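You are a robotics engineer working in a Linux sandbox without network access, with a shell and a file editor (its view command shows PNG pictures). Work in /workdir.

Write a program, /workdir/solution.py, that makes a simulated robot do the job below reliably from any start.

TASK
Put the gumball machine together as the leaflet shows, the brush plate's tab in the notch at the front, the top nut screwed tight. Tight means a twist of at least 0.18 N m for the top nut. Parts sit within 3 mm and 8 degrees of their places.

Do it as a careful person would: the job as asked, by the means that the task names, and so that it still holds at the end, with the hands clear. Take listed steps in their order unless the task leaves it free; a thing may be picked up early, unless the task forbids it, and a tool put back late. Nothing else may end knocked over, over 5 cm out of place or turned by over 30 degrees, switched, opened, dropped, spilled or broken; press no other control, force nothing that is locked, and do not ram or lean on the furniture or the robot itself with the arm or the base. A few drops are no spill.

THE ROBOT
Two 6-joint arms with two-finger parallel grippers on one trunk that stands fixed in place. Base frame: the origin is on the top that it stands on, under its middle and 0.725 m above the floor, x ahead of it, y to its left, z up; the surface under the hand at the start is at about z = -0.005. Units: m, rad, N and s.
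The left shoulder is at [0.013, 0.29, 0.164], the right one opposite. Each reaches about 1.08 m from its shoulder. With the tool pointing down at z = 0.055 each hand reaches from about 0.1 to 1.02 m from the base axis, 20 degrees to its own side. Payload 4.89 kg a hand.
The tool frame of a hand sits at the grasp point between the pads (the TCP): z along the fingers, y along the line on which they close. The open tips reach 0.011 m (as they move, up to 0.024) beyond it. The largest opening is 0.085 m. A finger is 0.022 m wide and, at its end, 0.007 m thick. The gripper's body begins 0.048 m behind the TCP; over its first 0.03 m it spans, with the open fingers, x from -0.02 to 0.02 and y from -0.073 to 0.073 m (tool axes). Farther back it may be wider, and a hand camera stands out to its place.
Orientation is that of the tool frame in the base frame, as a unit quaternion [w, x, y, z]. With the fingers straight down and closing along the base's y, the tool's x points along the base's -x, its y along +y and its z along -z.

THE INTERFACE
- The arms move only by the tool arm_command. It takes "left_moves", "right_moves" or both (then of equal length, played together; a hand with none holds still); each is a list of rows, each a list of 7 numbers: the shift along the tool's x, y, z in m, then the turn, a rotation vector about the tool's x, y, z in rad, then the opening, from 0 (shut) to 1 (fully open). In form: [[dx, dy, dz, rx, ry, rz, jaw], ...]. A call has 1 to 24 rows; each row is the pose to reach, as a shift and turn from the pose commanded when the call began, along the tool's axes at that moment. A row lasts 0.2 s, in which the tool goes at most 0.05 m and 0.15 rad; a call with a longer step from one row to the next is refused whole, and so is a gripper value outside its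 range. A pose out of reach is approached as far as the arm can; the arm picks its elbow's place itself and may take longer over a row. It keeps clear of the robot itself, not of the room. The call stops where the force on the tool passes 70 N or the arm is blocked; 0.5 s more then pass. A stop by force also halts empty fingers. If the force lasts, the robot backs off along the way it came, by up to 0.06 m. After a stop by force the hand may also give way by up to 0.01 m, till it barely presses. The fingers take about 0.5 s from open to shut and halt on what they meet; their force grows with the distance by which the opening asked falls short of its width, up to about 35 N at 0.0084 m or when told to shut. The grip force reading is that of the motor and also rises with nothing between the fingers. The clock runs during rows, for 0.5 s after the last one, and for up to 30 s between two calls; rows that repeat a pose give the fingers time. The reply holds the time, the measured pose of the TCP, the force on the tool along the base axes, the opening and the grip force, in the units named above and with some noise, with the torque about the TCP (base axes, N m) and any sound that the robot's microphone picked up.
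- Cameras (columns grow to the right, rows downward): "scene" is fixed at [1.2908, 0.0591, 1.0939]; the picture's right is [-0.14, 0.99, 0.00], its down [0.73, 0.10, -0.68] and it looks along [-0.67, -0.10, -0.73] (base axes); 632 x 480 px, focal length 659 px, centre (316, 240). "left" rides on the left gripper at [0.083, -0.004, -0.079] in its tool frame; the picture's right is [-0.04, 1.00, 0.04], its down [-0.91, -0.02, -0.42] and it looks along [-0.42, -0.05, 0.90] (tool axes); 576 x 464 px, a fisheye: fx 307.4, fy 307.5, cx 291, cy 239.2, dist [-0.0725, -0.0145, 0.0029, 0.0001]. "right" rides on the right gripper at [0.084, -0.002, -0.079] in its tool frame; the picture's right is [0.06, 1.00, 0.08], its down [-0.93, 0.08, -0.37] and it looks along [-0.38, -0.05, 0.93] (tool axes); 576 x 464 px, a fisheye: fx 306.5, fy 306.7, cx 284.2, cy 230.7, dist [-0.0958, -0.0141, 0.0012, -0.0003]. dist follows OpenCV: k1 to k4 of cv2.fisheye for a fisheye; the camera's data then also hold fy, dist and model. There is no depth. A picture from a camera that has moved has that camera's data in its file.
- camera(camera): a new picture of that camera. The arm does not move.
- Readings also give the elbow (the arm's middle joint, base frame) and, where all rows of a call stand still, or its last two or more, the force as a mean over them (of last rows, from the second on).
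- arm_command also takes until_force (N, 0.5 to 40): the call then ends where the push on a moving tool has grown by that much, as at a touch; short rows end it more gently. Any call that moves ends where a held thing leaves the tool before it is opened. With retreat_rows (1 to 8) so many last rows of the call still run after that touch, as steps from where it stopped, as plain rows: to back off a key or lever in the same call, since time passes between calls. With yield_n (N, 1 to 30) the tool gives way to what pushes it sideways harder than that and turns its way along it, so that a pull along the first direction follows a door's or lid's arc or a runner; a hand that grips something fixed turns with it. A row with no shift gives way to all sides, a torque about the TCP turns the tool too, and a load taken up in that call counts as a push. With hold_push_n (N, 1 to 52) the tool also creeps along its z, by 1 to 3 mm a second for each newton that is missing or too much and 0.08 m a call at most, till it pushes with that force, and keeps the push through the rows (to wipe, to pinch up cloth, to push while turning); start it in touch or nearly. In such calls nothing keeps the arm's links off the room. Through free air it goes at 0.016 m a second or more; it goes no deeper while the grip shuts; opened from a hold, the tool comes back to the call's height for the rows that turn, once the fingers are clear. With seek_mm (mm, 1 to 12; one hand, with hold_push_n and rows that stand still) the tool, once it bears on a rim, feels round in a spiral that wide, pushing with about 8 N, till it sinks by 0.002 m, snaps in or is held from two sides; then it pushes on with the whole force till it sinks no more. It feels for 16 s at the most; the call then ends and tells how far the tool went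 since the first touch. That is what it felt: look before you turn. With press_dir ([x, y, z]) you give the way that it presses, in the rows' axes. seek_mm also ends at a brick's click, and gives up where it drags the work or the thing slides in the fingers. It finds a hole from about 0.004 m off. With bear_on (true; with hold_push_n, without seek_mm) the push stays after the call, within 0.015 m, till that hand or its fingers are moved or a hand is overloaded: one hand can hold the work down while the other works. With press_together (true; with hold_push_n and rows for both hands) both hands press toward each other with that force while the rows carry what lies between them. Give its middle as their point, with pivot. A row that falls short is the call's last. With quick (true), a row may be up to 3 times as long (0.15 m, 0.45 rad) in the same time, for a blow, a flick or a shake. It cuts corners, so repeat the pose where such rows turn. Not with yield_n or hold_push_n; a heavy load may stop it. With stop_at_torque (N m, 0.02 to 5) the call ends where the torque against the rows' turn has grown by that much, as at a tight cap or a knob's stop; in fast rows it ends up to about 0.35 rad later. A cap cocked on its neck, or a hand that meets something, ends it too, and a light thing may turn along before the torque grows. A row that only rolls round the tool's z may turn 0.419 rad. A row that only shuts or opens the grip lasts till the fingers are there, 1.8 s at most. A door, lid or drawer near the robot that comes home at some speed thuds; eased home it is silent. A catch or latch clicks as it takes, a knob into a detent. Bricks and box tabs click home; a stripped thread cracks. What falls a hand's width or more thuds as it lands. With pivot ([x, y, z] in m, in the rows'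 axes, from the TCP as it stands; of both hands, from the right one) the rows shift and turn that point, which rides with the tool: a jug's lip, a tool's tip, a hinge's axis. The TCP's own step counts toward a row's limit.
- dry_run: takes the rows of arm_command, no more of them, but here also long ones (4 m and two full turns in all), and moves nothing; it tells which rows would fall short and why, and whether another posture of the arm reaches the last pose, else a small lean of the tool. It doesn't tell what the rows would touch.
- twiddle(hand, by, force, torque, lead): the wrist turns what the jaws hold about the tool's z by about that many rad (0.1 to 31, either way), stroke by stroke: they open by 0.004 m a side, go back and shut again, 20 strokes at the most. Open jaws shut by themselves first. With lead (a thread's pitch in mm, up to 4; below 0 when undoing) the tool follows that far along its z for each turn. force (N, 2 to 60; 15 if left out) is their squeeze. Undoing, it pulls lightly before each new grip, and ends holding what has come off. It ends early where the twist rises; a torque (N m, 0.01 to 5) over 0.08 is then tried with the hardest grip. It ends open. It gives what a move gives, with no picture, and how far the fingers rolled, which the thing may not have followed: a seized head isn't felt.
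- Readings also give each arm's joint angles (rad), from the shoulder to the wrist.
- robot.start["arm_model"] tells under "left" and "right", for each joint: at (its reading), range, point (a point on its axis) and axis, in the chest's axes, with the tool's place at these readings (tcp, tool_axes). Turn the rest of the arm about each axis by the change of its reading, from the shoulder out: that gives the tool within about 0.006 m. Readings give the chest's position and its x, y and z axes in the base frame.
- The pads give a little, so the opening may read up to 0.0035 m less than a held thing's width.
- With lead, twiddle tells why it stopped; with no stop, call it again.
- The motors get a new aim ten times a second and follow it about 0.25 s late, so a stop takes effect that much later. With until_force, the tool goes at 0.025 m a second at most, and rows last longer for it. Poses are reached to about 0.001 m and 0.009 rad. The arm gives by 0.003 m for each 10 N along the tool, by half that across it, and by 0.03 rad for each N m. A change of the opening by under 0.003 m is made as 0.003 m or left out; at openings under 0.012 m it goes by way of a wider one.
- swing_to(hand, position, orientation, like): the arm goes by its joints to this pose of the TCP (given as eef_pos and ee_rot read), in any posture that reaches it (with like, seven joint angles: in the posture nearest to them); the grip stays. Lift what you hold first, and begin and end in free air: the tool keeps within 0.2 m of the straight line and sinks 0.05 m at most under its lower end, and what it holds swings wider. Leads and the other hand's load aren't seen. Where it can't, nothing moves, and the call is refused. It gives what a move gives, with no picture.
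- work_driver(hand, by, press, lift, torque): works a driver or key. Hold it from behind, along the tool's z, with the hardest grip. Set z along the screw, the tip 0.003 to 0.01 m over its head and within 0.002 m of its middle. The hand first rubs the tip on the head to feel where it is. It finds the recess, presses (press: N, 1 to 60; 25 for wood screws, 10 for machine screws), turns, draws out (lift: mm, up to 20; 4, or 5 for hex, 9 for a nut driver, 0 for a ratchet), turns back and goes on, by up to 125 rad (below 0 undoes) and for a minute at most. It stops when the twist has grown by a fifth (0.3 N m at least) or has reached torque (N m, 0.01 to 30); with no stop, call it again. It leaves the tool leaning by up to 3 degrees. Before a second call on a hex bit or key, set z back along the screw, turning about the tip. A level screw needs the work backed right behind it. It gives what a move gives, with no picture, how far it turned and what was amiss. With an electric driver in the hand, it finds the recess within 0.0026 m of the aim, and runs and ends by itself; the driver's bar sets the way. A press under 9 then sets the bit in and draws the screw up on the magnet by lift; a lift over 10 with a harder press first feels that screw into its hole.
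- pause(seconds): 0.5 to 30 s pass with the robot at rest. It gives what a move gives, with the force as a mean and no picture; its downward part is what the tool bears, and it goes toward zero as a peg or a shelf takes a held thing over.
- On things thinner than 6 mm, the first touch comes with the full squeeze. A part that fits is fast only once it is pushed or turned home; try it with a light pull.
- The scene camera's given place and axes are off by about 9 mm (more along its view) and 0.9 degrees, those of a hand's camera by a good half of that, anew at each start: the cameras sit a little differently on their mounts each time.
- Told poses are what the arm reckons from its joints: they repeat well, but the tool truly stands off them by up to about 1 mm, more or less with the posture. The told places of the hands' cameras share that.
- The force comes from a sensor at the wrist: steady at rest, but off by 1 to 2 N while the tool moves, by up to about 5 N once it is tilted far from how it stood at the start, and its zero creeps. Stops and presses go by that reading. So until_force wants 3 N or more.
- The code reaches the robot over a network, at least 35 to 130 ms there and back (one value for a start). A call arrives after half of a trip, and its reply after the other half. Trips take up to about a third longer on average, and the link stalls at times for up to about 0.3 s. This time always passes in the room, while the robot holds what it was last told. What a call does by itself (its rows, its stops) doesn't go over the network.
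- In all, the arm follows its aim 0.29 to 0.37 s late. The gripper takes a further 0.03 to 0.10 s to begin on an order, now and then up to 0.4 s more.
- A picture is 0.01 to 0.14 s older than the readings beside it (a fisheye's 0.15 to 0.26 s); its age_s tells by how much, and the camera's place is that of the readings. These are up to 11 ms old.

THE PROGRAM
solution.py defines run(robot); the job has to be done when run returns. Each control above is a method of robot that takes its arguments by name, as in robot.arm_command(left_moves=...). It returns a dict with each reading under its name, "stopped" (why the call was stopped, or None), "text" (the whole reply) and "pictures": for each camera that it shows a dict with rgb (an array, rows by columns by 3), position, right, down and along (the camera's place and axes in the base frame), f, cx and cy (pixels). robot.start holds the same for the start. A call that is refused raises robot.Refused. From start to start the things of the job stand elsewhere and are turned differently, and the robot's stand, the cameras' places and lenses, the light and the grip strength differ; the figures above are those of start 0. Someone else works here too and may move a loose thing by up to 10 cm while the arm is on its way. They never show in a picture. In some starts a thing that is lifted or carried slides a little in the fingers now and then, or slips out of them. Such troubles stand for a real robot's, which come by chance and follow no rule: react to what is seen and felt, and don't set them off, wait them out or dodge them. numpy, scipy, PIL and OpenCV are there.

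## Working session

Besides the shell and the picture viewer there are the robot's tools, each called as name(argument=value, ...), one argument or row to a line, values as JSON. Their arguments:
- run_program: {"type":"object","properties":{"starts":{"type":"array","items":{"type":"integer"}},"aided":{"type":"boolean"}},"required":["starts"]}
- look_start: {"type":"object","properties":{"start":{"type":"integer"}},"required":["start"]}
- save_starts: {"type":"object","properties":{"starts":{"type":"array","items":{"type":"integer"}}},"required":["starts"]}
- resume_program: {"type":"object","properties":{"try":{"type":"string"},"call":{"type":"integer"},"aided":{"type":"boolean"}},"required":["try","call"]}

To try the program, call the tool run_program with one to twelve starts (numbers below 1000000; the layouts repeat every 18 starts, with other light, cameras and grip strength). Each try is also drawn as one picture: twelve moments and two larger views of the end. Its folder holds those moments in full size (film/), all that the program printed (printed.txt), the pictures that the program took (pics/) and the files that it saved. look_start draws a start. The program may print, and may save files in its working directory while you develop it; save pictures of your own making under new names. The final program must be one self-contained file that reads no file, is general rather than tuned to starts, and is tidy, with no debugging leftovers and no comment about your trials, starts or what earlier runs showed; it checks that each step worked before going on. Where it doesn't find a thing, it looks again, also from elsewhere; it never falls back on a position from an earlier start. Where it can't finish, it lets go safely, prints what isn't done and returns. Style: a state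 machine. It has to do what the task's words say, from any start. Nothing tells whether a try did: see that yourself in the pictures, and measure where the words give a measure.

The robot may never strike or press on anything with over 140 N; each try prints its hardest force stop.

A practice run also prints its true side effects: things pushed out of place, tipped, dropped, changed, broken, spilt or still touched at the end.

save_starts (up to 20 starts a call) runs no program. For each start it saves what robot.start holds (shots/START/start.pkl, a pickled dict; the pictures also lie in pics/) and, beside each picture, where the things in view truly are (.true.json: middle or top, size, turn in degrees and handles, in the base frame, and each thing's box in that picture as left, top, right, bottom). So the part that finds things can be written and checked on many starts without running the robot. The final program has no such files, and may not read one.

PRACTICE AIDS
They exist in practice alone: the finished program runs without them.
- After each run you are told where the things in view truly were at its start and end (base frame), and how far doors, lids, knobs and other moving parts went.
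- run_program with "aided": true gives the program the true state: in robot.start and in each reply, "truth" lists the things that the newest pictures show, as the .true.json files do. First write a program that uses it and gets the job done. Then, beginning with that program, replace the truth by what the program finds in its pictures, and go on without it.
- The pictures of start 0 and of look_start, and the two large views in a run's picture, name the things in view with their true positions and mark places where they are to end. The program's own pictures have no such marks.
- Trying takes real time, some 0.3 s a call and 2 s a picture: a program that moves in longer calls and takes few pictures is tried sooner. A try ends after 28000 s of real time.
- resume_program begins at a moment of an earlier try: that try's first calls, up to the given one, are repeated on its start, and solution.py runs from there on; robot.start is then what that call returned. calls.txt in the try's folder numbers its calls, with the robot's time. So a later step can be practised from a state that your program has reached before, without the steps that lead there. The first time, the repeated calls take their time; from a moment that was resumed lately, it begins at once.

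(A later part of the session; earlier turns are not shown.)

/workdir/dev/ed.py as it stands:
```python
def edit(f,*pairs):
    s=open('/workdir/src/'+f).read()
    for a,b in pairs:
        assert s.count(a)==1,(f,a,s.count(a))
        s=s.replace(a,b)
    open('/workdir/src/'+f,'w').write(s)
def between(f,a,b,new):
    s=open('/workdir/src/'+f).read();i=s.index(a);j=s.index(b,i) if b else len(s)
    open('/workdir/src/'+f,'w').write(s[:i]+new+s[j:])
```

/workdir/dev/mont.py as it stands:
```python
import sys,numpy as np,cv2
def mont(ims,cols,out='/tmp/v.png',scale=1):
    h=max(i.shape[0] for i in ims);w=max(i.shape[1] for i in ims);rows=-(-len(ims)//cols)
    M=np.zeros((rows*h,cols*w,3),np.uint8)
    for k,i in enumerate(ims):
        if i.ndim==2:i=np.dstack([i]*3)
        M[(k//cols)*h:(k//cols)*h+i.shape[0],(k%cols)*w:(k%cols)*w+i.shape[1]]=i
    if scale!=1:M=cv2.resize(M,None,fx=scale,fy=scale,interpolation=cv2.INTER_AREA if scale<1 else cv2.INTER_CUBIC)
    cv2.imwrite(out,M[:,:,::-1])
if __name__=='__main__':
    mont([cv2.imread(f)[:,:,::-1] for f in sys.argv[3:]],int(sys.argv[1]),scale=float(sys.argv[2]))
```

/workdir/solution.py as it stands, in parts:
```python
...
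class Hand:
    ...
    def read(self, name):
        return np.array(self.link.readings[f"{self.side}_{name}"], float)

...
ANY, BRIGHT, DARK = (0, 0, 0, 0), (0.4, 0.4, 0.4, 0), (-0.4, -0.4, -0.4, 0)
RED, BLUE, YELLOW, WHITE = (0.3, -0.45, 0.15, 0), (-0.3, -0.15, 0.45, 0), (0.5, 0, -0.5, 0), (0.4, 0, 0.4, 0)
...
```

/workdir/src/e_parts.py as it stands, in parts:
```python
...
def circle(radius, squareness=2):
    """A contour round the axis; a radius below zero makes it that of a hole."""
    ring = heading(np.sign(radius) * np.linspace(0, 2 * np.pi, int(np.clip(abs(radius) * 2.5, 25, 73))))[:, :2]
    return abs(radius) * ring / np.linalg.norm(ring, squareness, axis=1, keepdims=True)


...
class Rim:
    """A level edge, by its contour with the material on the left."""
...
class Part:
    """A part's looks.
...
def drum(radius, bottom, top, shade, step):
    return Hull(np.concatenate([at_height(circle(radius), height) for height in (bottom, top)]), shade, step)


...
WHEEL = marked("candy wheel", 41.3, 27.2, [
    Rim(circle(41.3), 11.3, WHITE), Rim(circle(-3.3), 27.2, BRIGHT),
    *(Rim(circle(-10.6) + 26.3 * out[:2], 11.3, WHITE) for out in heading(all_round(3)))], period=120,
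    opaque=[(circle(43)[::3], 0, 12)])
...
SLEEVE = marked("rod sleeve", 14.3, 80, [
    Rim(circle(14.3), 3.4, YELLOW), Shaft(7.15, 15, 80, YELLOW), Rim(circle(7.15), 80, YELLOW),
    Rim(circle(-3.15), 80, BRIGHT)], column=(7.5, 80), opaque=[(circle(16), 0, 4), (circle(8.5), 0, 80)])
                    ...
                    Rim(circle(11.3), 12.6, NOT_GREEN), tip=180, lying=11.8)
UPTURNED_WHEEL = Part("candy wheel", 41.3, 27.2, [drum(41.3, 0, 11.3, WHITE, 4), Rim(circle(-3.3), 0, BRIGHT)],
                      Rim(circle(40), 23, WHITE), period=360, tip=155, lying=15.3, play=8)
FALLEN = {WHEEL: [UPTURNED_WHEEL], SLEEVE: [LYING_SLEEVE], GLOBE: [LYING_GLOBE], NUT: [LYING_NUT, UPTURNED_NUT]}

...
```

```bash
cd /workdir && cp -r src bak/src_046pre && cat > /tmp/e.py <<'EOF'
exec(open('/workdir/dev/ed.py').read())
edit('e_parts.py', ('''UPTURNED_WHEEL = Part("candy wheel", 41.3, 27.2, [drum(41.3, 0, 11.3, WHITE, 4), Rim(circle(-3.3), 0, BRIGHT)],
                      Rim(circle(40), 23, WHITE), period=360, tip=155, lying=15.3, play=8)
FALLEN = {WHEEL: [UPTURNED_WHEEL], SLEEVE''', '''FALLEN = {SLEEVE'''))
EOF
python /tmp/e.py; cat src/*.py > solution.py; python -c "import ast;ast.parse(open('solution.py').read())"; cp -r src bak/src_046; wc solution.py; cat src/a_head.py
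```

```text
  2305  13336 115919 solution.py
"""Put the gumball machine together: wheel, brush plate, sleeve, gasket, globe, lid, top nut.

The job is a state machine (class Job, at the end of the file). Below it lie, in this order:
geometry, arm kinematics and path planning, the hands, pictures, the parts' outlines and
their fit to pictures, and the search for things on the table. Units are m, rad, N and s.
"""
import contextlib
import copy
import itertools
import re
from dataclasses import dataclass, field, replace
from enum import Enum, auto
from functools import cached_property

import cv2
import numpy as np
from scipy import ndimage, optimize
from scipy.spatial.transform import Rotation


class Trouble(Exception):
    """A step did not work; the state machine decides how to go on."""


# ---------------------------------------------------------------------------------------------
# Geometry
# ---------------------------------------------------------------------------------------------

MM = 0.001
DEG = np.pi / 180
UP = np.array([0.0, 0.0, 1.0])
QUARTER_TURN = np.array([[0, 1], [-1, 0]])


def frame(position=(0, 0, 0), axes=np.eye(3)):
    """A 4 x 4 pose."""
    pose = np.eye(4)
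    pose[:3, :3], pose[:3, 3] = axes, position
    return pose


def rotation(vector):
    return cv2.Rodrigues(np.asarray(vector, float))[0]


def rotation_vector(axes):
    return Rotation.from_matrix(axes).as_rotvec()


def inverse(pose):
    return frame(-pose[:3, :3].T @ pose[:3, 3], pose[:3, :3].T)


def apply(pose, points):
    return np.asarray(points) @ pose[:3, :3].T + pose[:3, 3]


def shifted(pose, shift):
    return frame(shift) @ pose


def turned(pose, vector, about):
    """The pose turned by a rotation vector about a point, both in the base frame."""
    axes = rotation(vector)
    return frame(about - axes @ about, axes) @ pose


def upright(position, yaw=0.0):
    return frame(position, rotation(yaw * UP))


def yaw_of(pose):
    return np.arctan2(pose[1, 0], pose[0, 0])


def tilt_of(pose):
    return np.arccos(np.clip(pose[2, 2], -1, 1))


def heading(angle):
    """Level unit vectors with these azimuths."""
    return np.stack([np.cos(angle), np.sin(angle), np.zeros_like(angle, float)], -1)


def azimuth(vector):
    return np.arctan2(vector[..., 1], vector[..., 0])


def wrap(angle):
    return (angle + np.pi) % (2 * np.pi) - np.pi


def length(vectors):
    return np.linalg.norm(vectors, axis=-1)


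def unit(vectors):
    return vectors / (length(vectors)[..., None] + 1e-12)


def all_round(count):
    return np.arange(count) * 2 * np.pi / count
```

run_program(
  starts=[200,201,202,203,204,205,206,207,208,209,210,211],
)

```text
start 200: the program ran to its end; ended at 829 s after 352 calls; force stops 0; side effects: none; picture: runs/046_start200/film.png
truly, at the start (base frame, m): candy wheel middle [0.556, -0.26, 0.014], turned 133.0 degrees; brush plate middle [0.311, -0.02, 0.008], turned -138.0 degrees; rod sleeve middle [0.516, -0.037, 0.043], turned -104.0 degrees; gasket middle [0.782, -0.4, 0.003], turned 8.0 degrees; globe middle [0.165, 0.069, 0.062], turned -151.0 degrees; gumball machine lid middle [0.503, -0.401, 0.016], turned 33.0 degrees; top nut middle [0.267, -0.283, 0.012], turned -42.0 degrees; leaflet middle [0.361, -0.572, 0.131], turned 146.0 degrees; gumball machine base middle [0.381, -0.187, 0.124], turned 163.0 degrees
truly, at the end (base frame, m): candy wheel middle [0.379, -0.193, 0.092], turned 163.0 degrees; brush plate middle [0.384, -0.177, 0.098], turned 162.0 degrees; rod sleeve middle [0.379, -0.194, 0.152], turned -119.0 degrees; gasket middle [0.381, -0.193, 0.081], turned 23.0 degrees; globe middle [0.38, -0.192, 0.148], turned 166.0 degrees; gumball machine lid middle [0.379, -0.193, 0.221], turned 64.0 degrees; top nut middle [0.38, -0.193, 0.251], turned 56.0 degrees; thumb nut middle [-0.123, 0.045, 0.013], turned 24.0 degrees; leaflet middle [-0.391, 0.045, 0.131], turned 139.0 degrees
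the gumball machine is put together

start 201: the program ran to its end; ended at 782 s after 367 calls; force stops 0; side effects: none; picture: runs/046_start201/film.png
truly, at the start (base frame, m): candy wheel middle [0.448, -0.024, 0.009], turned 105.0 degrees; brush plate middle [0.268, -0.093, 0.004], turned 116.0 degrees; rod sleeve middle [0.361, -0.319, 0.036], turned 82.0 degrees; gasket middle [0.667, -0.366, -0.001], turned -10.0 degrees; globe middle [0.151, 0.087, 0.054], turned 31.0 degrees; gumball machine lid middle [0.563, -0.269, 0.011], turned 130.0 degrees; top nut middle [0.141, -0.203, 0.007], turned -49.0 degrees; leaflet middle [0.329, -0.608, 0.121], turned 141.0 degrees; gumball machine base middle [0.366, -0.188, 0.112], turned 162.0 degrees
truly, at the end (base frame, m): candy wheel middle [0.365, -0.194, 0.082], turned 44.0 degrees; brush plate middle [0.369, -0.178, 0.088], turned 163.0 degrees; rod sleeve middle [0.365, -0.195, 0.138], turned 132.0 degrees; gasket middle [0.356, -0.225, 0.084], turned 64.0 degrees; globe middle [0.151, 0.087, 0.054], turned 31.0 degrees; gumball machine lid middle [0.563, -0.269, 0.011], turned 130.0 degrees; top nut middle [0.141, -0.203, 0.007], turned -49.0 degrees; gumball machine base middle [0.366, -0.188, 0.112], turned 162.0 degrees
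CARRY: the candy wheel slipped out of the fingers
AIM: the gasket slipped out of the fingers
SEEK: not found: gasket
SEEK: not found: gasket
SEEK: not found: gasket
SEEK: not found: gasket
not fitted: gasket, globe, lid, top nut

start 202: the program ran to its end; ended at 952 s after 376 calls; force stops 0; side effects: none; picture: runs/046_start202/film.png
truly, at the start (base frame, m): candy wheel middle [0.716, -0.394, 0.008], turned -66.0 degrees; brush plate middle [0.785, -0.167, 0.003], turned -48.0 degrees; rod sleeve middle [0.495, -0.259, 0.036], turned -133.0 degrees; gasket middle [0.699, -0.649, -0.002], turned 154.0 degrees; globe middle [0.542, 0.045, 0.055], turned -3.0 degrees; gumball machine lid middle [0.555, -0.48, 0.01], turned -31.0 degrees; top nut middle [0.689, -0.059, 0.006], turned 88.0 degrees; leaflet middle [0.271, -0.487, 0.127], turned 78.0 degrees; gumball machine base middle [0.63, -0.251, 0.115], turned 41.0 degrees; thumb nut middle [0.503, 0.286, 0.008], turned -40.0 degrees; scrap tray middle [0.707, 0.275, 0.006], turned 116.0 degrees
truly, at the end (base frame, m): candy wheel middle [0.627, -0.246, 0.083], turned -78.0 degrees; brush plate middle [0.638, -0.259, 0.09], turned 41.0 degrees; rod sleeve middle [0.627, -0.246, 0.141], turned -127.0 degrees; gasket middle [0.626, -0.246, 0.073], turned -173.0 degrees; globe middle [0.625, -0.246, 0.138], turned -32.0 degrees; gumball machine lid middle [0.626, -0.247, 0.208], turned 0.0 degrees; top nut middle [0.626, -0.247, 0.237], turned 59.0 degrees; leaflet middle [0.271, -0.487, 0.127], turned 78.0 degrees; thumb nut middle [0.503, 0.286, 0.008], turned -40.0 degrees; gumball machine base middle [0.63, -0.251, 0.115], turned 41.0 degrees
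the gumball machine is put together

start 203: the program ran to its end; ended at 930 s after 393 calls; force stops 0; side effects: none; picture: runs/046_start203/film.png
truly, at the start (base frame, m): candy wheel middle [0.668, -0.478, 0.012], turned 141.0 degrees; brush plate middle [0.293, -0.071, 0.007], turned 40.0 degrees; rod sleeve middle [0.536, 0.017, 0.038], turned 91.0 degrees; gasket middle [0.685, -0.123, 0.002], turned -39.0 degrees; globe middle [0.151, 0.11, 0.056], turned 91.0 degrees; gumball machine lid middle [0.537, -0.339, 0.014], turned 11.0 degrees; top nut middle [0.251, -0.171, 0.01], turned 138.0 degrees; leaflet middle [0.376, -0.553, 0.137], turned 146.0 degrees; gumball machine base middle [0.393, -0.158, 0.111], turned 164.0 degrees
truly, at the end (base frame, m): candy wheel middle [0.391, -0.164, 0.082], turned -76.0 degrees; brush plate middle [0.396, -0.149, 0.088], turned 163.0 degrees; rod sleeve middle [0.391, -0.163, 0.136], turned 76.0 degrees; gasket middle [0.392, -0.163, 0.072], turned -37.0 degrees; globe middle [0.39, -0.163, 0.133], turned 47.0 degrees; gumball machine lid middle [0.391, -0.163, 0.198], turned 52.0 degrees; top nut middle [0.392, -0.163, 0.225], turned 15.0 degrees; gumball machine base middle [0.393, -0.157, 0.111], turned 164.0 degrees; leaflet middle [-0.395, 0.054, 0.137], turned 140.0 degrees; thumb nut middle [-0.213, 0.161, 0.012], turned 86.0 degrees; thumb nut middle [-0.16, 0.113, 0.012], turned 31.0 degrees; thumb nut middle [-0.117, 0.075, 0.012], turned 68.0 degrees; clamp plate middle [-0.297, 0.218, 0.006], turned 140.0 degrees
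CARRY: the candy wheel slipped out of the fingers
CARRY: the lid slipped out of the fingers
the gumball machine is put together

start 204: the program ran to its end; ended at 1058 s after 396 calls; force stops 0; side effects: none; picture: runs/046_start204/film.png
truly, at the start (base frame, m): candy wheel middle [0.766, -0.24, 0.008], turned 168.0 degrees; brush plate middle [0.643, 0.028, 0.003], turned -16.0 degrees; rod sleeve middle [0.777, -0.092, 0.034], turned 170.0 degrees; gasket middle [0.573, -0.559, -0.002], turned 88.0 degrees; globe middle [0.666, 0.158, 0.052], turned -12.0 degrees; gumball machine lid middle [0.606, -0.377, 0.01], turned 14.0 degrees; top nut middle [0.443, -0.095, 0.006], turned 174.0 degrees; thumb nut middle [0.512, 0.372, 0.008], turned -56.0 degrees; gumball machine base middle [0.623, -0.177, 0.108], turned 103.0 degrees; thumb nut middle [0.523, 0.438, 0.008], turned 44.0 degrees; scrap tray middle [0.664, 0.387, 0.006], turned 75.0 degrees; leaflet middle [0.291, -0.401, 0.123], turned 91.0 degrees; thumb nut middle [0.531, 0.502, 0.008], turned -18.0 degrees
truly, at the end (base frame, m): candy wheel middle [0.617, -0.179, 0.078], turned -16.0 degrees; brush plate middle [0.632, -0.176, 0.085], turned 105.0 degrees; rod sleeve middle [0.617, -0.178, 0.133], turned 170.0 degrees; gasket middle [0.618, -0.178, 0.069], turned 107.0 degrees; globe middle [0.616, -0.178, 0.13], turned -42.0 degrees; gumball machine lid middle [0.617, -0.179, 0.196], turned 67.0 degrees; top nut middle [0.617, -0.178, 0.223], turned -156.0 degrees; leaflet middle [0.291, -0.401, 0.123], turned 91.0 degrees
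the gumball machine is put together

start 205: the program ran to its end; ended at 1061 s after 432 calls; force stops 0; side effects: none; picture: runs/046_start205/film.png
truly, at the start (base frame, m): candy wheel middle [0.471, 0.114, 0.008], turned -160.0 degrees; brush plate middle [0.107, 0.06, 0.003], turned -89.0 degrees; rod sleeve middle [0.38, -0.009, 0.034], turned -150.0 degrees; gasket middle [-0.02, -0.168, -0.002], turned -37.0 degrees; globe middle [0.569, 0.221, 0.051], turned -57.0 degrees; gumball machine lid middle [0.207, 0.298, 0.01], turned 108.0 degrees; top nut middle [0.388, 0.221, 0.006], turned -72.0 degrees; thumb nut middle [0.528, 0.587, 0.008], turned -75.0 degrees; scrap tray middle [0.639, 0.536, 0.007], turned 38.0 degrees; thumb nut middle [0.573, 0.626, 0.008], turned -80.0 degrees; thumb nut middle [0.631, 0.674, 0.008], turned -95.0 degrees
truly, at the end (base frame, m): candy wheel middle [0.268, 0.094, 0.078], turned -138.0 degrees; brush plate middle [0.283, 0.097, 0.084], turned 103.0 degrees; rod sleeve middle [0.268, 0.093, 0.132], turned -134.0 degrees; gasket middle [0.269, 0.094, 0.068], turned -44.0 degrees; globe middle [0.268, 0.094, 0.128], turned -51.0 degrees; gumball machine lid middle [0.268, 0.093, 0.194], turned 92.0 degrees; top nut middle [0.269, 0.093, 0.221], turned 166.0 degrees; thumb nut middle [0.528, 0.587, 0.008], turned -75.0 degrees
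APPROACH: no free way for the right arm
APPROACH: no free way for the right arm
APPROACH: no free way for the right arm
APPROACH: no free way for the right arm
APPROACH: no free way for the right arm
APPROACH: no free way for the right arm
the gumball machine is put together

start 206: the program ran to its end; ended at 1045 s after 474 calls; force stops 0; side effects: none; picture: runs/046_start206/film.png
truly, at the start (base frame, m): candy wheel middle [0.16, 0.651, 0.004], turned -121.0 degrees; brush plate middle [0.198, 0.315, -0.001], turned -176.0 degrees; rod sleeve middle [0.257, 0.852, 0.031], turned -130.0 degrees; gasket middle [0.159, 0.846, -0.006], turned -106.0 degrees; globe middle [0.158, 0.148, 0.049], turned -172.0 degrees; gumball machine lid middle [0.34, 0.686, 0.006], turned 154.0 degrees; top nut middle [0.342, 0.241, 0.002], turned 68.0 degrees; thumb nut middle [0.404, -0.049, 0.004], turned 157.0 degrees; thumb nut middle [0.415, -0.099, 0.004], turned -180.0 degrees; scrap tray middle [0.241, -0.058, 0.004], turned -83.0 degrees; thumb nut middle [0.406, -0.164, 0.004], turned 179.0 degrees; leaflet middle [0.593, -0.246, 0.122], turned -91.0 degrees; clamp plate middle [0.404, -0.273, -0.002], turned -91.0 degrees; leaflet middle [0.568, 0.791, 0.122], turned -104.0 degrees
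truly, at the end (base frame, m): candy wheel middle [0.268, 0.487, 0.077], turned -116.0 degrees; rod sleeve middle [0.268, 0.488, 0.133], turned -157.0 degrees; gasket middle [0.269, 0.488, 0.067], turned -108.0 degrees; globe middle [0.267, 0.487, 0.129], turned -87.0 degrees; gumball machine lid middle [0.268, 0.488, 0.198], turned 136.0 degrees; top nut middle [0.268, 0.488, 0.226], turned -50.0 degrees; leaflet middle [0.568, 0.791, 0.122], turned -104.0 degrees; gumball machine base middle [0.263, 0.49, 0.107], turned -115.0 degrees
LOWER: the candy wheel does not go down to its seat
CARRY: the brush plate slipped out of the fingers
GRASP: the brush plate slipped out of the fingers
INSPECT: the top nut does not show in its place
the gumball machine is put together

start 207: the program ran to its end; ended at 1052 s after 438 calls; force stops 0; side effects: none; picture: runs/046_start207/film.png
truly, at the start (base frame, m): candy wheel middle [0.321, -0.019, 0.006], turned -38.0 degrees; brush plate middle [0.539, -0.08, 0.0], turned 128.0 degrees; rod sleeve middle [0.531, -0.503, 0.035], turned 107.0 degrees; gasket middle [0.701, -0.483, -0.005], turned 106.0 degrees; globe middle [0.203, 0.046, 0.054], turned 154.0 degrees; gumball machine lid middle [0.552, -0.335, 0.008], turned -60.0 degrees; top nut middle [0.26, -0.27, 0.004], turned 37.0 degrees; leaflet middle [0.394, -0.552, 0.118], turned 133.0 degrees; gumball machine base middle [0.408, -0.214, 0.115], turned 140.0 degrees
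truly, at the end (base frame, m): candy wheel middle [0.405, -0.22, 0.083], turned -84.0 degrees; brush plate middle [0.415, -0.208, 0.089], turned 140.0 degrees; rod sleeve middle [0.404, -0.22, 0.142], turned 143.0 degrees; gasket middle [0.404, -0.22, 0.072], turned 138.0 degrees; globe middle [0.405, -0.219, 0.139], turned 109.0 degrees; gumball machine lid middle [0.404, -0.22, 0.211], turned -46.0 degrees; top nut middle [0.404, -0.22, 0.241], turned -61.0 degrees; leaflet middle [-0.346, 0.085, 0.118], turned 133.0 degrees; scrap tray middle [0.071, 0.189, 0.004], turned 122.0 degrees
INSPECT: the brush plate does not show in its place
the gumball machine is put together

start 208: the program ran to its end; ended at 1381 s after 580 calls; force stops 0; side effects: none; picture: runs/046_start208/film.png
truly, at the start (base frame, m): candy wheel middle [0.824, -0.325, 0.015], turned -128.0 degrees; brush plate middle [0.696, 0.003, 0.009], turned -176.0 degrees; rod sleeve middle [0.416, -0.477, 0.045], turned -154.0 degrees; gasket middle [0.637, -0.533, 0.004], turned -130.0 degrees; globe middle [0.738, 0.166, 0.065], turned 2.0 degrees; gumball machine lid middle [0.581, -0.351, 0.017], turned -46.0 degrees; top nut middle [0.466, 0.051, 0.013], turned -118.0 degrees; gumball machine base middle [0.623, -0.164, 0.129], turned 32.0 degrees; leaflet middle [0.274, -0.419, 0.135], turned 86.0 degrees; thumb nut middle [0.502, 0.376, 0.013], turned -6.0 degrees; scrap tray middle [0.66, 0.365, 0.012], turned 94.0 degrees
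truly, at the end (base frame, m): candy wheel middle [0.62, -0.158, 0.096], turned -88.0 degrees; brush plate middle [0.63, -0.173, 0.103], turned 34.0 degrees; rod sleeve middle [0.621, -0.158, 0.158], turned -115.0 degrees; gasket middle [0.62, -0.158, 0.084], turned -64.0 degrees; globe middle [0.621, -0.157, 0.154], turned -13.0 degrees; gumball machine lid middle [0.62, -0.158, 0.23], turned -2.0 degrees; top nut middle [0.62, -0.158, 0.261], turned 10.0 degrees; leaflet middle [0.274, -0.419, 0.135], turned 86.0 degrees
the candy wheel is not where it was
GRASP: the brush plate slipped out of the fingers
CARRY: the gasket slipped out of the fingers
CARRY: the top nut slipped out of the fingers
STAND_UP: the top nut slipped out of the fingers
the gumball machine is put together

start 209: the program ran to its end; ended at 954 s after 397 calls; force stops 0; side effects: none; picture: runs/046_start209/film.png
truly, at the start (base frame, m): candy wheel middle [0.785, -0.389, 0.013], turned 82.0 degrees; brush plate middle [0.716, -0.132, 0.007], turned 140.0 degrees; rod sleeve middle [0.678, -0.449, 0.041], turned -48.0 degrees; gasket middle [0.583, -0.579, 0.002], turned -88.0 degrees; globe middle [0.623, 0.093, 0.06], turned 6.0 degrees; gumball machine lid middle [0.539, -0.447, 0.015], turned 3.0 degrees; top nut middle [0.619, -0.14, 0.011], turned 78.0 degrees; gumball machine base middle [0.598, -0.25, 0.121], turned 89.0 degrees; thumb nut middle [0.502, 0.285, 0.012], turned 11.0 degrees; scrap tray middle [0.679, 0.296, 0.011], turned 81.0 degrees; leaflet middle [0.288, -0.438, 0.133], turned 94.0 degrees
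truly, at the end (base frame, m): candy wheel middle [0.591, -0.25, 0.089], turned -31.0 degrees; brush plate middle [0.609, -0.251, 0.096], turned 89.0 degrees; rod sleeve middle [0.591, -0.25, 0.149], turned -70.0 degrees; gasket middle [0.592, -0.25, 0.079], turned -67.0 degrees; globe middle [0.591, -0.25, 0.145], turned -32.0 degrees; gumball machine lid middle [0.591, -0.25, 0.217], turned 23.0 degrees; top nut middle [0.591, -0.25, 0.247], turned -97.0 degrees; leaflet middle [0.288, -0.438, 0.133], turned 94.0 degrees; gumball machine base middle [0.598, -0.25, 0.121], turned 89.0 degrees
the gumball machine is put together

start 210: the program ran to its end; ended at 983 s after 363 calls; force stops 0; side effects: none; picture: runs/046_start210/film.png
truly, at the start (base frame, m): candy wheel middle [0.253, 0.481, 0.013], turned 106.0 degrees; brush plate middle [0.22, 0.116, 0.008], turned -93.0 degrees; rod sleeve middle [0.359, 0.407, 0.04], turned 86.0 degrees; gasket middle [0.245, 0.655, 0.003], turned -143.0 degrees; globe middle [0.198, -0.024, 0.057], turned 178.0 degrees; gumball machine lid middle [0.42, 0.256, 0.015], turned 175.0 degrees; top nut middle [0.318, 0.195, 0.011], turned -151.0 degrees; gumball machine base middle [0.274, 0.303, 0.114], turned -79.0 degrees; leaflet middle [0.562, 0.599, 0.141], turned -85.0 degrees; thumb nut middle [0.411, -0.24, 0.012], turned 148.0 degrees
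truly, at the end (base frame, m): candy wheel middle [0.28, 0.304, 0.085], turned 40.0 degrees; brush plate middle [0.264, 0.301, 0.091], turned -80.0 degrees; rod sleeve middle [0.279, 0.304, 0.14], turned 66.0 degrees; gasket middle [0.28, 0.305, 0.075], turned 146.0 degrees; globe middle [0.279, 0.304, 0.137], turned -114.0 degrees; gumball machine lid middle [0.279, 0.305, 0.204], turned -171.0 degrees; top nut middle [0.28, 0.304, 0.231], turned 112.0 degrees
the gumball machine is put together

start 211: the program ran to its end; ended at 1151 s after 476 calls; force stops 0; side effects: none; picture: runs/046_start211/film.png
truly, at the start (base frame, m): candy wheel middle [0.84, -0.054, 0.011], turned -133.0 degrees; brush plate middle [0.806, 0.057, 0.006], turned -89.0 degrees; rod sleeve middle [0.821, -0.338, 0.037], turned 127.0 degrees; gasket middle [0.727, -0.433, 0.001], turned 24.0 degrees; globe middle [0.634, 0.244, 0.055], turned 49.0 degrees; gumball machine lid middle [0.613, -0.285, 0.013], turned -1.0 degrees; top nut middle [0.642, 0.066, 0.009], turned 135.0 degrees; leaflet middle [0.403, -0.401, 0.132], turned 92.0 degrees; scrap tray middle [0.653, 0.456, 0.009], turned 71.0 degrees; gumball machine base middle [0.653, -0.078, 0.111], turned 82.0 degrees; thumb nut middle [0.438, 0.446, 0.011], turned 8.0 degrees; thumb nut middle [0.449, 0.501, 0.011], turned -36.0 degrees
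truly, at the end (base frame, m): candy wheel middle [0.648, -0.077, 0.082], turned -139.0 degrees; brush plate middle [0.663, -0.08, 0.088], turned 82.0 degrees; rod sleeve middle [0.648, -0.077, 0.136], turned 147.0 degrees; gasket middle [0.649, -0.076, 0.072], turned 52.0 degrees; globe middle [0.648, -0.077, 0.133], turned 26.0 degrees; gumball machine lid middle [0.648, -0.077, 0.2], turned 21.0 degrees; top nut middle [0.648, -0.077, 0.227], turned 175.0 degrees; leaflet middle [0.403, -0.401, 0.132], turned 92.0 degrees
INSPECT: the brush plate does not show in its place
the gumball machine is put together
```

```bash
cd /workdir && cat dev/pics.py; ls runs/046_start201 runs/046_start201/pics | head -120; cat runs/046_start201/calls.txt | sed -n 120,200p
```

```text
exec(open('/workdir/dev/off.py').read())
exec(open('/workdir/dev/wrap.py').read())
def pic(run,i): return undump(glob.glob(f'/workdir/runs/{run}*/pic{i:03d}.pkl')[0])
def held(p): return replace(p['held'],pose=p['tool']@p['held'].pose)
def show(run,I,cols=3,scale=.8): mont([pic(run,i)['view'].rgb for i in I],cols,scale=scale)
if len(sys.argv)>2 and sys.argv[0].endswith('pics.py'):
    if os.path.exists('/tmp/v.png'): os.remove('/tmp/v.png')
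    show(sys.argv[1],[int(a) for a in sys.argv[2:]])
def state(run,c):
    j=undump(glob.glob(f'/workdir/runs/{run}*/state{c}.pkl')[0])[0]
    for f in glob.glob(f'/workdir/runs/{run}*/overview.pkl')[:bool(c)]: j.bench.overview=undump(f)
    return j
def sideview(p,h=(60,110),r=70,res=.2,g=5,c=None):
    v=p['view'];b=p['things'][BASE];s=p['scale'];c=b.position if c is None else c;a=azimuth(v.eye-c)
    return plane(dict(rgb=v.rgb),c,s*heading(a+np.pi/2),s*UP,(-r,r),h,res,.8,g,v.pixels)
def job_after_survey(run):
    j=state(run,0);b=j.bench;P=[];i=0
    while True:
        try: p=pic(run,i)
        except IndexError: return None
        if p['state']!='SURVEY': break
        P.append(p);i+=1
    f=glob.glob(f'/workdir/runs/{run}*')[0]+'/survey.pkl'
    if os.path.exists(f): L,b.leaflets=undump(f)
    else:
        L={}
        for h in b.hands:
            own=[q['view'] for q in P[:10] if q['side']==h.side];L[h.side]=own[0].lens
            for v in own: v.lens=own[0].lens
            calibrate_aim(own);calibrate_place(own,h.mount,h.read('width'));calibrate_colour(own)
        for q in P[10:]+[p]: L[q['side']]=q['view'].lens
    for q in P: q['view'].lens=L[q['side']];q['view'].clear=q['view'].unblocked()
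    b.overview=[q['view'] for q in P];b.things,b.scale,b.table=p['things'],p['scale'],p['table'];b.link.readings=P[-1]['readings'];b.handled=set()
    if not os.path.exists(f): b.leaflets=[replace(l,table=b.table) for l in find_leaflets(b.overview[:10])];dump((L,b.leaflets),f)
    return j
RUNS18=["042_start126",'037_start37','042_start128','037_start39','041_start58','042_start131','037_start42']+['041_start%d'%i for i in (79,80,81,82)]+['042_start137']+['041_start%d'%i for i in range(84,90)]
runs/046_start201:
calls.txt
film
film.png
pics
printed.txt
solution.py

runs/046_start201/pics:
000_left.json
000_left.png
000_right.json
000_right.png
000_scene.json
000_scene.png
005_left.json
005_left.png
008_left.json
008_left.png
010_left.json
010_left.png
013_left.json
013_left.png
015_left.json
015_left.png
020_right.json
020_right.png
022_right.json
022_right.png
025_right.json
025_right.png
027_right.json
027_right.png
030_right.json
030_right.png
035_left.json
035_left.png
038_left.json
038_left.png
042_right.json
042_right.png
046_right.json
046_right.png
049_right.json
049_right.png
055_right.json
055_right.png
058_right.json
058_right.png
068_right.json
068_right.png
071_right.json
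071_right.png
073_right.json
073_right.png
077_right.json
077_right.png
083_left.json
083_left.png
085_left.json
085_left.png
091_left.json
091_left.png
094_left.json
094_left.png
098_left.json
098_left.png
101_left.json
101_left.png
103_left.json
103_left.png
106_left.json
106_left.png
108_left.json
108_left.png
133_left.json
133_left.png
135_left.json
135_left.png
137_left.json
137_left.png
141_right.json
141_right.png
143_right.json
143_right.png
149_right.json
149_right.png
152_right.json
152_right.png
156_right.json
156_right.png
159_right.json
159_right.png
161_right.json
161_right.png
163_right.json
163_right.png
165_right.json
165_right.png
176_right.json
176_right.png
179_right.json
179_right.png
181_right.json
181_right.png
184_right.json
184_right.png
186_right.json
186_right.png
192_right.json
192_right.png
195_right.json
195_right.png
198_right.json
198_right.png
201_right.json
201_right.png
203_right.json
203_right.png
205_right.json
120 256.5 s arm_command
121 257.9 s arm_command
122 258.0 s camera
123 259.3 s arm_command
124 260.6 s arm_command
125 260.7 s camera
126 264.2 s arm_command
127 267.6 s arm_command
128 270.9 s arm_command
129 271.0 s camera
130 274.4 s arm_command
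131 274.5 s camera
132 277.6 s arm_command
133 277.7 s camera
134 279.9 s arm_command
135 280.0 s camera
136 282.3 s arm_command
137 282.4 s camera
138 284.1 s arm_command
139 288.8 s arm_command
140 293.6 s arm_command
141 298.3 s arm_command
142 300.7 s arm_command
143 301.6 s arm_command
144 303.0 s arm_command
145 305.7 s arm_command
146 307.2 s arm_command
147 307.3 s camera
148 309.2 s arm_command
149 309.3 s camera
150 311.6 s arm_command
151 311.8 s camera
152 317.5 s arm_command
153 322.2 s arm_command
154 322.3 s camera
155 324.3 s arm_command
156 324.4 s camera
157 326.2 s arm_command
158 327.1 s arm_command
159 330.1 s arm_command
160 331.4 s arm_command
161 331.5 s camera
162 332.7 s arm_command
163 334.0 s arm_command
164 334.1 s camera
165 338.7 s arm_command
166 342.6 s arm_command
167 342.7 s camera
168 345.8 s arm_command
169 345.9 s camera
170 348.9 s arm_command
171 349.0 s camera
172 351.2 s arm_command
173 351.4 s camera
174 353.1 s arm_command
175 353.2 s camera
176 354.6 s arm_command
177 359.4 s arm_command
178 364.1 s arm_command
179 369.0 s arm_command
180 369.9 s arm_command
181 371.3 s arm_command
182 373.4 s arm_command
183 374.9 s arm_command
184 375.1 s camera
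185 376.9 s arm_command
186 377.0 s camera
187 379.5 s arm_command
188 379.6 s camera
189 384.7 s arm_command
190 384.9 s camera
191 386.8 s arm_command
192 386.9 s camera
193 388.5 s arm_command
194 389.5 s arm_command
195 392.4 s arm_command
196 393.8 s arm_command
197 393.8 s camera
198 395.0 s arm_command
199 396.4 s arm_command
200 396.5 s camera
```

View /workdir/runs/046_start201/film.png

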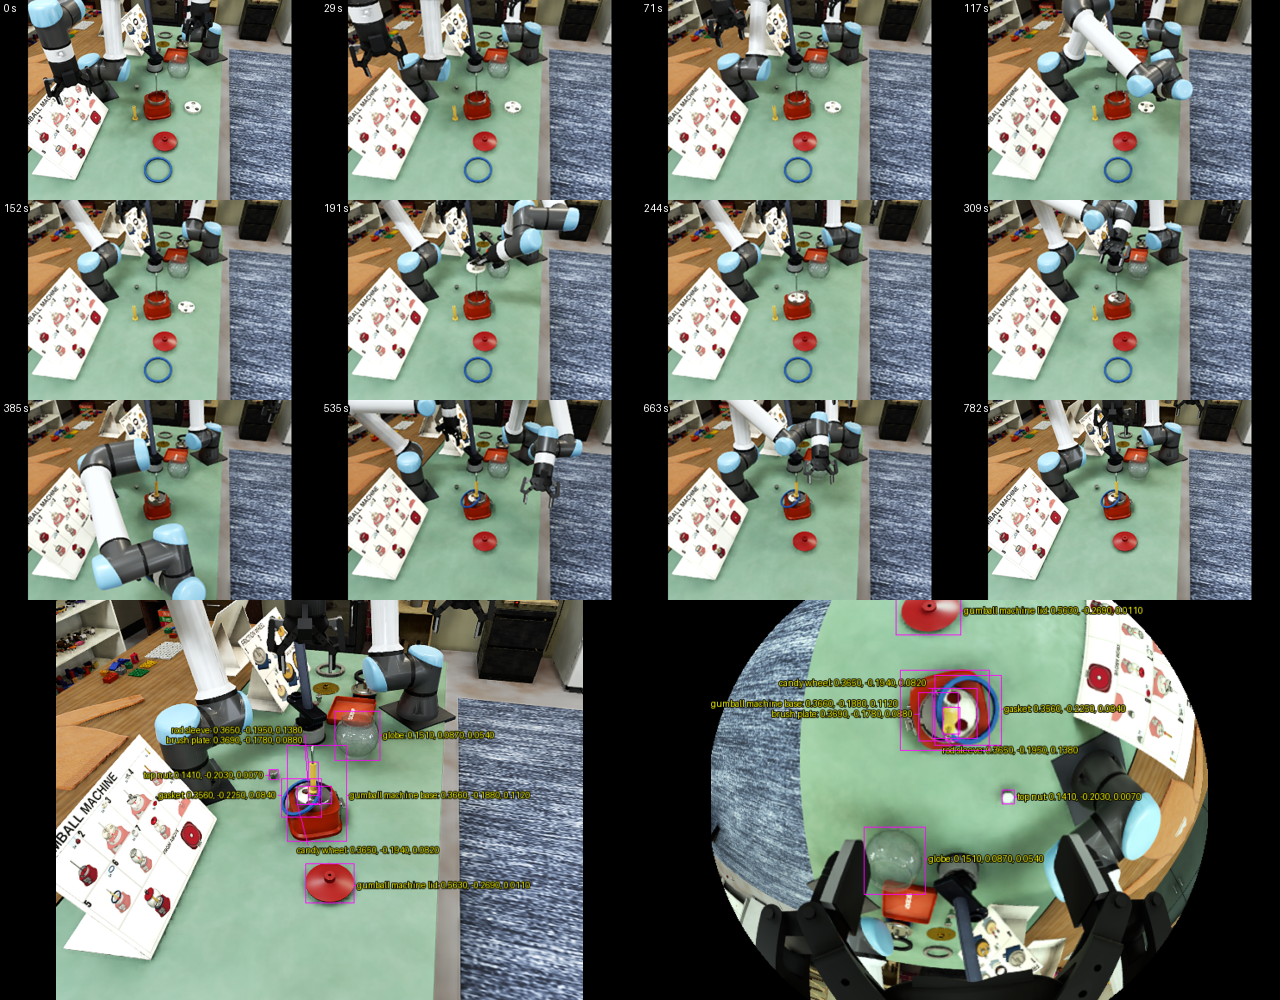

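```bash
cd /workdir && cat runs/03[3-9]_*/printed.txt runs/04*/printed.txt | grep -a "slipped out" | sed 's/^.*\b\([A-Z_]*:\)/\1/' | sort | uniq -c | sort -rn; ls -d runs/03[3-9]_* runs/04* | wc -l; cat dev/wrap.py; cat dev/p_fall.py; cat dev/build.sh; cat dev/off.py
```

```text
      5 : the brush plate slipped out of the fingers
      3 : the globe slipped out of the fingers
      3     raise Trouble(f"the {self.load.part.name} slipped out of the fingers")
      2 : the top nut slipped out of the fingers
      2 : the lid slipped out of the fingers
      2 : the gasket slipped out of the fingers
      2 : the candy wheel slipped out of the fingers
      1 : the rod sleeve slipped out of the fingers
79


# ---- development wrapper ----
import pickle,time,os,sys,glob,traceback
np.set_printoptions(precision=4,suppress=True,linewidth=200)
class Dv: calls=0;robot=None;pics=0;job=None;stop=None;resume=None;scene=()
def _ids(): return {**{'P'+k:v for k,v in globals().items() if isinstance(v,Part)},**{'S%d'%i:s for i,s in enumerate(STEPS)},**{'T'+s.name:s for s in State},**{'C'+k:v for k,v in globals().items() if isinstance(v,type) and v.__module__==Part.__module__},'robot':Dv.robot}
def dump(o,f):
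    I={id(v):k for k,v in _ids().items() if v is not None}
    class P(pickle.Pickler):
        def persistent_id(s,x): return I.get(id(x))
    with open(f,'wb') as h: P(h).dump(o)
def undump(f):
    I=_ids()
    class U(pickle.Unpickler):
        def persistent_load(s,k): return I[k]
    return U(open(f,'rb')).load()
Lens.__getstate__=lambda s:{**{k:v for k,v in vars(s).items() if k!='all_rays'},'_shape':s.all_rays.shape}
def _set(s,d): h,w,_=d.pop('_shape');vars(s).update(d);s.all_rays=s.rays(np.stack(np.meshgrid(np.arange(w),np.arange(h)),-1))
Lens.__setstate__=_set
View.__getstate__=lambda s:{k:v for k,v in vars(s).items() if k in('rgb','lens','told','balls','solids')}
def _setv(s,d): vars(s).update(d);s.smooth=cv2.GaussianBlur(s.rgb.astype(np.float32),(0,0),0.8);s.clear=s.unblocked()
View.__setstate__=_setv
def note(tag,*a):
    if a and isinstance(a[0],Thing):
        t,w=a[:2];R=a[2][:3,:3] if len(a)>2 else np.eye(3)
        print('   ',tag,t.part.name,'pic',Dv.pics-1,'agree %.2f seen %.2f'%(t.agreement,t.seen),'shift',((t.position-w.position)@R*1e3).round(2),'turn',(rotation_vector(t.pose[:3,:3]@w.pose[:3,:3].T)@R/DEG).round(2),'at',t.position)
    else: print('   ',tag,*a)
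_call=Link.call
def call(s,control,**k):
    Dv.calls+=1;r=_call(s,control,**k)
    with open('replies.txt','a') as f: f.write(f'--- {Dv.calls} {control} { {a:b for a,b in k.items() if "moves" not in a} }\n{r.get("text")}\n')
    for l in r.get('text','').split('\n'):
        if re_sound(l): print('    !',Dv.calls,l)
    return r
def re_sound(l): return any(w in l for w in('sound','heard','click','thud','crack','left the','slip'))
Link.call=call
_look=Bench.look
def look(s,hand,close=False):
    v=_look(s,hand,close);j=Dv.job
    dump(dict(view=v,side=hand.side,tool=hand.pose(),state=j.state.name,things=s.things,built=s.built,held=hand.load,grip=j.grip and {k:v for k,v in vars(j.grip).items() if k!='hand'},scale=s.scale,table=s.table,call=Dv.calls,readings={k:v for k,v in s.link.readings.items() if k not in('pictures','arm_model')}),'pic%03d.pkl'%Dv.pics);Dv.pics+=1
    return v
Bench.look=look
_act=Job.act
def act(s):
    n=len(s.bench.built)
    rd=s.bench.link.readings;s.bench.link.readings={k:v for k,v in rd.items() if k!='pictures'}
    ov,s.bench.overview=s.bench.overview,[]
    if ov and not os.path.exists('overview.pkl'): dump(ov,'overview.pkl')
    dump((s,Dv.calls,Dv.pics),'state%d.pkl'%Dv.calls) if not os.path.exists('state%d.pkl'%Dv.calls) else None
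    s.bench.overview=ov
    print('[call %d t %.0f real %.0f] %d %s'%(Dv.calls,rd['time'],time.time()-Dv.t0,n,s.state.name),flush=True)
    if Dv.stop and (n,s.state.name)==Dv.stop and Dv.acted: return State.DONE
    Dv.acted=True
    r=_act(s)
    if s.state is State.CHOOSE and s.grip: print('    grip',s.grip.hand.side,s.grip.hold,s.grip.side,'yaws %.0f %.0f room %.0f'%(s.grip.pick_yaw/DEG,s.grip.place_yaw/DEG,s.grip.room*1e3),'' if s.spot is None else s.spot[:2,3])
    return r
Job.act=act
def run(robot):
    Dv.robot=robot;Dv.t0=time.time();Dv.acted=False
    if Dv.resume:
        Dv.job,Dv.calls,Dv.pics=undump(glob.glob('/workdir/runs/%s*/state%d.pkl'%Dv.resume)[0]);Dv.job.bench.link.readings=robot.start;Dv.job.bench.overview=undump(glob.glob('/workdir/runs/%s*/overview.pkl'%Dv.resume[0])[0])
    else: Dv.job=Job(robot)
    try: (probe if 'probe' in globals() else Job.run)(Dv.job)
    except Exception: traceback.print_exc(file=sys.stdout)
def tru(j,*names):
    r=j.bench.link.call('camera',camera='scene')
    print('    TRUE',[(t['name'],t['centre'],t['foot_top_z'],t['yaw']) for t in r.get('truth',[]) if any(n in t['name'] for n in names)])

NM={'lid':'gumball machine lid','base':'gumball machine base'}
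def vs_truth(t):
    T=[x for x in (getattr(Dv,'truth',None) or []) if x['name']==NM.get(t.part.name,t.part.name)]
    if not T: return ''
    c=apply(t.sized,np.array([{'brush plate':16.5,'base':6.3}.get(t.part.name,0),0,t.part.height/2])*MM)
    return 'true-est %s tall %+.0f'%(((np.array(T[0]['centre'])-c)*1e3).round(0),np.diff(T[0]['foot_top_z'])[0]*1e3-t.part.height*t.scale)+(' yaw %.0f'%(wrap((360/t.part.period)*((T[0]['yaw']-90)*DEG-yaw_of(t.pose)))*t.part.period/360/DEG) if t.part.period else '')
_call2=Link.call
def call2(s,control,**k):
    r=_call2(s,control,**k)
    if control=='camera': Dv.truth=r.get('truth')
    if control=='twiddle': print('    twiddle',k['torque'],r['fingers rolled'],r['stopped'])
    return r
Link.call=call2
_fit=Thing.fitted
def fitted(s,*a,**k):
    r=_fit(s,*a,**k);who=sys._getframe(1).f_code.co_name
    if who in('approach','grasp','follow_machine','check_base'): print('    fit %s pic %d agree %.2f seen %.2f shift'%(s.part.name,Dv.pics-1,r.agreement,r.seen),((r.position-s.position)*1e3).round(1),'yaw %.1f'%(wrap(yaw_of(r.pose)-yaw_of(s.pose))/DEG),vs_truth(r))
    if who=='free_fit': Dv.free=max(getattr(Dv,'free',0),r.agreement)
    return r
Thing.fitted=fitted
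_ch=Job.check_hold
def check_hold(s):
    w=s.hand.load;Dv.free=0
    try: return _ch(s)
    finally:
        t=s.hand.load;p=s.step.low+5;d=(t.point(p)-w.point(p))*1e3;a=rotation_vector(t.pose[:3,:3]@w.pose[:3,:3].T)/DEG
        print('    %s pic %d agree %.2f free %.2f slide'%('SLID' if length(d)>1.5 or length(a)>2 else 'hold',Dv.pics-1,t.agreement,Dv.free),d.round(1),'turn',a.round(1),vs_truth(s.hand.carried()))
Job.check_hold=check_hold
_feel=Hand.feel
def feel(s,shift,force):
    f=s.read('force');r=_feel(s,shift,force);j=Dv.job
    if j.state.name!='GRASP' or r: print('    feel',r,'h %.1f'%(j.height() if s.load else (apply(s.pose(),(-PAD_HALF_WIDTH,0,PAD_TIP))[2]-j.bench.table)/j.metres(1)),'df',(s.read('force')-f).round(1))
    return r
Hand.feel=feel

_follow=Hand.follow
def follow(s,path,*a):
    if s.load and sys._getframe(1).f_code.co_name!='look_past': print('    route',np.array(path)[:,:4].round(2).tolist() if a else 'planner')
    return _follow(s,path,*a)
Hand.follow=follow
_find=Bench.find
def find(s,part,views,*a,**k):
    r=_find(s,part,views,*a,**k)
    if Dv.job and Dv.job.state.name!='SURVEY': t=s.things.get(part);print('    find',part.name,'pic',Dv.pics-1,r and ('%.2f'%t.agreement,t.part.tip,t.middle,t.pose[:3,2],vs_truth(t)))
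    return r
Bench.find=find
import builtins
def print(*a,**k):
    if Dv.robot is None: return builtins.print(*a,**k)
    with open('log.txt','a') as f:
        builtins.print(*a,**k,file=f)
        e=sys.exc_info()[1]
        if e is not None and not isinstance(e,Trouble): traceback.print_exc(file=f)
_sits=Job.sits
def sits(s,t):
    r=_sits(s,t);w=s.seated(s.step);e=inverse(w.pose)@t.pose
    print('    sits',r,t.part.name,'pic %d agree %.2f seen %.1f off'%(Dv.pics-1,t.agreement,t.seen),((t.middle-w.middle)*1e3).round(1),'tilt %.1f yaw %.1f'%(tilt_of(e)/DEG,yaw_of(e)/DEG),vs_truth(w))
    return r
Job.sits=sits
def until(j,*S):
    while j.state.name not in S+('DONE','FINISH'): j.state=j.act()
    return j.state.name in S
def probe(j):
    j.state=j.act();rng=np.random.default_rng(int(j.bench.scale*1e6));b=j.bench
    for part,n in FALLS:
        b.built=list(PARTS[:PARTS.index(part)]);j.state=State.CHOOSE;j.setbacks=0;j.failed=[]
        for k in range(n+1):
            if not until(j,'CARRY'): break
            h=j.hand
            if k==n:
                j.state=State.RECOVER;until(j,'SEEK','CHOOSE');break
            P=shifted(h.pose(),rng.uniform(0.01,0.05)*UP);lean=h.stance()[LEAN]
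            with contextlib.suppress(Trouble):
                h.move(P);h.move(turned(P,((-25 if lean>0.1 else rng.uniform(35,52))*DEG-lean)*P[:3,1],h.carried().middle))
            j.lost_at=np.append(h.carried().middle[:2],b.table);h.load=None;h.grip(MAX_OPENING);h.move(P);j.rise()
            print('TIPPED',part.name);tru(j,part.name);j.state=State.SEEK;j.setbacks=4;j.failed=[]
#!/bin/bash
# usage: build.sh "python statements" [extra file]
cd /workdir; cat src/*.py dev/wrap.py $2 > solution.py; echo "$1" >> solution.py; python -c "import ast;ast.parse(open('solution.py').read())"
import pickle,sys,glob,time,os;sys.path.insert(0,'/workdir/dev')
from mont import *
for f in sorted(glob.glob('/workdir/src/*.py')): exec(compile(open(f).read(),f,'exec'))
np.set_printoptions(precision=4,suppress=True,linewidth=170)
def toolpose(p,h=None):
    r=p['readings'];h=h or p['cam'];return frame(r[h+'_eef_pos'],Rotation.from_quat(np.roll(r[h+'_ee_rot'],-1)).as_matrix())
def load(run,verbose=True):
    D=pickle.load(open(glob.glob(f'/workdir/runs/{run}*/log.pkl')[0],'rb'))
    D['lens']={c:Lens(p) for c,p in D['start']['pictures'].items() if c!='scene'}
    D['V']=[View(p,D['lens'][p['cam']]) if p['cam']!='scene' else None for p in D['log']]
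    for cam in('left','right'):
        I=[i for i,p in enumerate(D['log']) if p['cam']==cam and p['tag'] in('start','around')];V=[D['V'][i] for i in I]
        for v in V: v.clear[cv2.blur(v.rgb.max(2),(5,5))<35]=0
        n=calibrate_aim(V);m=calibrate_place(V,inverse(toolpose(D['log'][I[0]]))@V[0].told,D['log'][I[1]]['readings'][cam+'_width'])
        c=V[0].lens.correction
        if verbose: print(cam,n,m,c[:3,3]*1e3,rotation_vector(c[:3,:3])/DEG)
    return D
from cam0 import plane
def side(D,i,c,ur,vr,res,g=5,gam=.8):
    v=D['V'][i];c=np.array(c,float);a=azimuth(v.eye-c)
    print(i,'elev %.0f dist %.3f'%(np.degrees(np.arcsin(unit(v.eye-c)[2])),length(v.eye-c)))
    return plane(D['log'][i],c,heading(a+np.pi/2),UP,ur,vr,res,gam,g,v.pixels)
def top(D,i,c,a,r,res,g=5,gam=.8):
    return plane(D['log'][i],c,heading(np.array(a)),heading(np.array(a+np.pi/2)),(-r,r),(-r,r),res,gam,g,D['V'][i].pixels)
def crop(v,c,r,K):
    u=v.pixels(np.array(c));return cv2.resize(cv2.getRectSubPix(v.rgb,(2*r,2*r),tuple(map(float,np.rint(u)+.5))),None,fx=K,fy=K,interpolation=cv2.INTER_CUBIC)
def cached(run):
    """load with calibration cached"""
    d=glob.glob(f'/workdir/runs/{run}*/log.pkl')[0];f=d.replace('log.pkl','cal.pkl')
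    if not os.path.exists(f):
        D=load(run);pickle.dump({c:l.correction for c,l in D['lens'].items()},open(f,'wb'));return D
    D=pickle.load(open(d,'rb'));D['lens']={c:Lens(p) for c,p in D['start']['pictures'].items() if c!='scene'}
    for c,m in pickle.load(open(f,'rb')).items():
        if c!='scene': D['lens'][c].correction=m
    D['V']=[View(p,D['lens'][p['cam']]) if p['cam']!='scene' else None for p in D['log']];return D
AROUND=[os.path.basename(d) for d in sorted(glob.glob('/workdir/runs/009_*')+glob.glob('/workdir/runs/010_*'))]
import json,re
TRUTH=json.load(open('/workdir/dev/truth.json'))
def truth(run): return TRUTH[str(int(re.search(r'start(\d+)',glob.glob(f'/workdir/runs/{run}*')[0])[1])%18)]
def true_scale(run): return truth(run)['globe']['size'][0]/.134
def plot(x,Y,title='',step=2,w=300,h=200):
    im=np.full((h,w,3),255,np.uint8);Y=np.reshape(Y,(len(x),-1));lo,hi=Y.min(),Y.max();X=lambda x_:(x_-x[0])/(x[-1]-x[0])*(w-10)+5
    for t in np.arange(np.ceil(x[0]/step)*step,x[-1],step): cv2.line(im,(int(X(t)),14),(int(X(t)),h-12),(215,215,215));cv2.putText(im,'%g'%t,(int(X(t))-7,h-2),0,.33,(0,0,0))
    for j in range(Y.shape[1]): cv2.polylines(im,[np.c_[X(x),h-14-(Y[:,j]-lo)/(hi-lo+1e-9)*(h-30)].astype(np.int32)],False,[(255,0,0),(0,160,0),(0,0,255),(0,0,0)][j%4],1,cv2.LINE_AA)
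    cv2.putText(im,f'{title} [{lo:.0f},{hi:.0f}]',(4,11),0,.4,(0,0,0));return im
NAMES={'candy wheel':WHEEL,'brush plate':PLATE,'rod sleeve':SLEEVE,'gasket':GASKET,'globe':GLOBE,'gumball machine lid':LID,'top nut':NUT,'gumball machine base':BASE}
def true_thing(run,name):
    t=truth(run)[name];k=true_scale(run);a=(t['yaw']-90)*DEG;c=np.array(t['centre'])-{'brush plate':.0165,'gumball machine base':.0063}.get(name,0)*k*heading(np.array(a));c[2]=t['foot_top_z'][0]
    return Thing(NAMES[name],upright(c,a),k)
class FakeLink: pass
def masked(run):
    D=cached(run);R=FakeLink();R.start=D['start'];B=Bench(R)
    for h in B.hands: h.lens=D['lens'][h.side]
    for i,p in enumerate(D['log']):
        B.link.readings=p['readings']
        if p['cam']!='scene': D['V'][i]=B.view(B.hands[p['cam']=='right'],p)
    for c in('left','right'): calibrate_colour([v for p,v in zip(D['log'],D['V']) if p['cam']==c and p['tag'] in('start','around')])
    D['HV']=[v for p,v in zip(D['log'],D['V']) if p['cam']!='scene' and p['tag'] in('start','around')];D['B']=B;return D
def overlay(v,ths,r=None,size=380):
    ths=ths if isinstance(ths,list) else [ths];P=np.concatenate([t.outline(v)[1] for t in ths]);c=np.rint((P.min(0)+P.max(0))/2) if len(P) else np.array([288,232]);r=r or (int(np.ptp(P,axis=0).max()/2+8) if len(P) else 200);K=size/(2*r)
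    im=cv2.resize(cv2.getRectSubPix(v.rgb,(2*r,2*r),tuple(map(float,c+.5))),(size,size),interpolation=cv2.INTER_CUBIC)
    for t in ths:
        e,px,nr,_=t.outline(v)
        if not len(px): continue
        fo,st=nearest_edges(v,px,nr,e.shades,1.5)
        for p,s in zip(px,st): cv2.circle(im,tuple(np.rint(((p-c-.5+r)*K-.5)*8).astype(int).tolist()),8,(0,255,255) if s>3 else (255,0,255),-1,cv2.LINE_AA,3)
    return im
```

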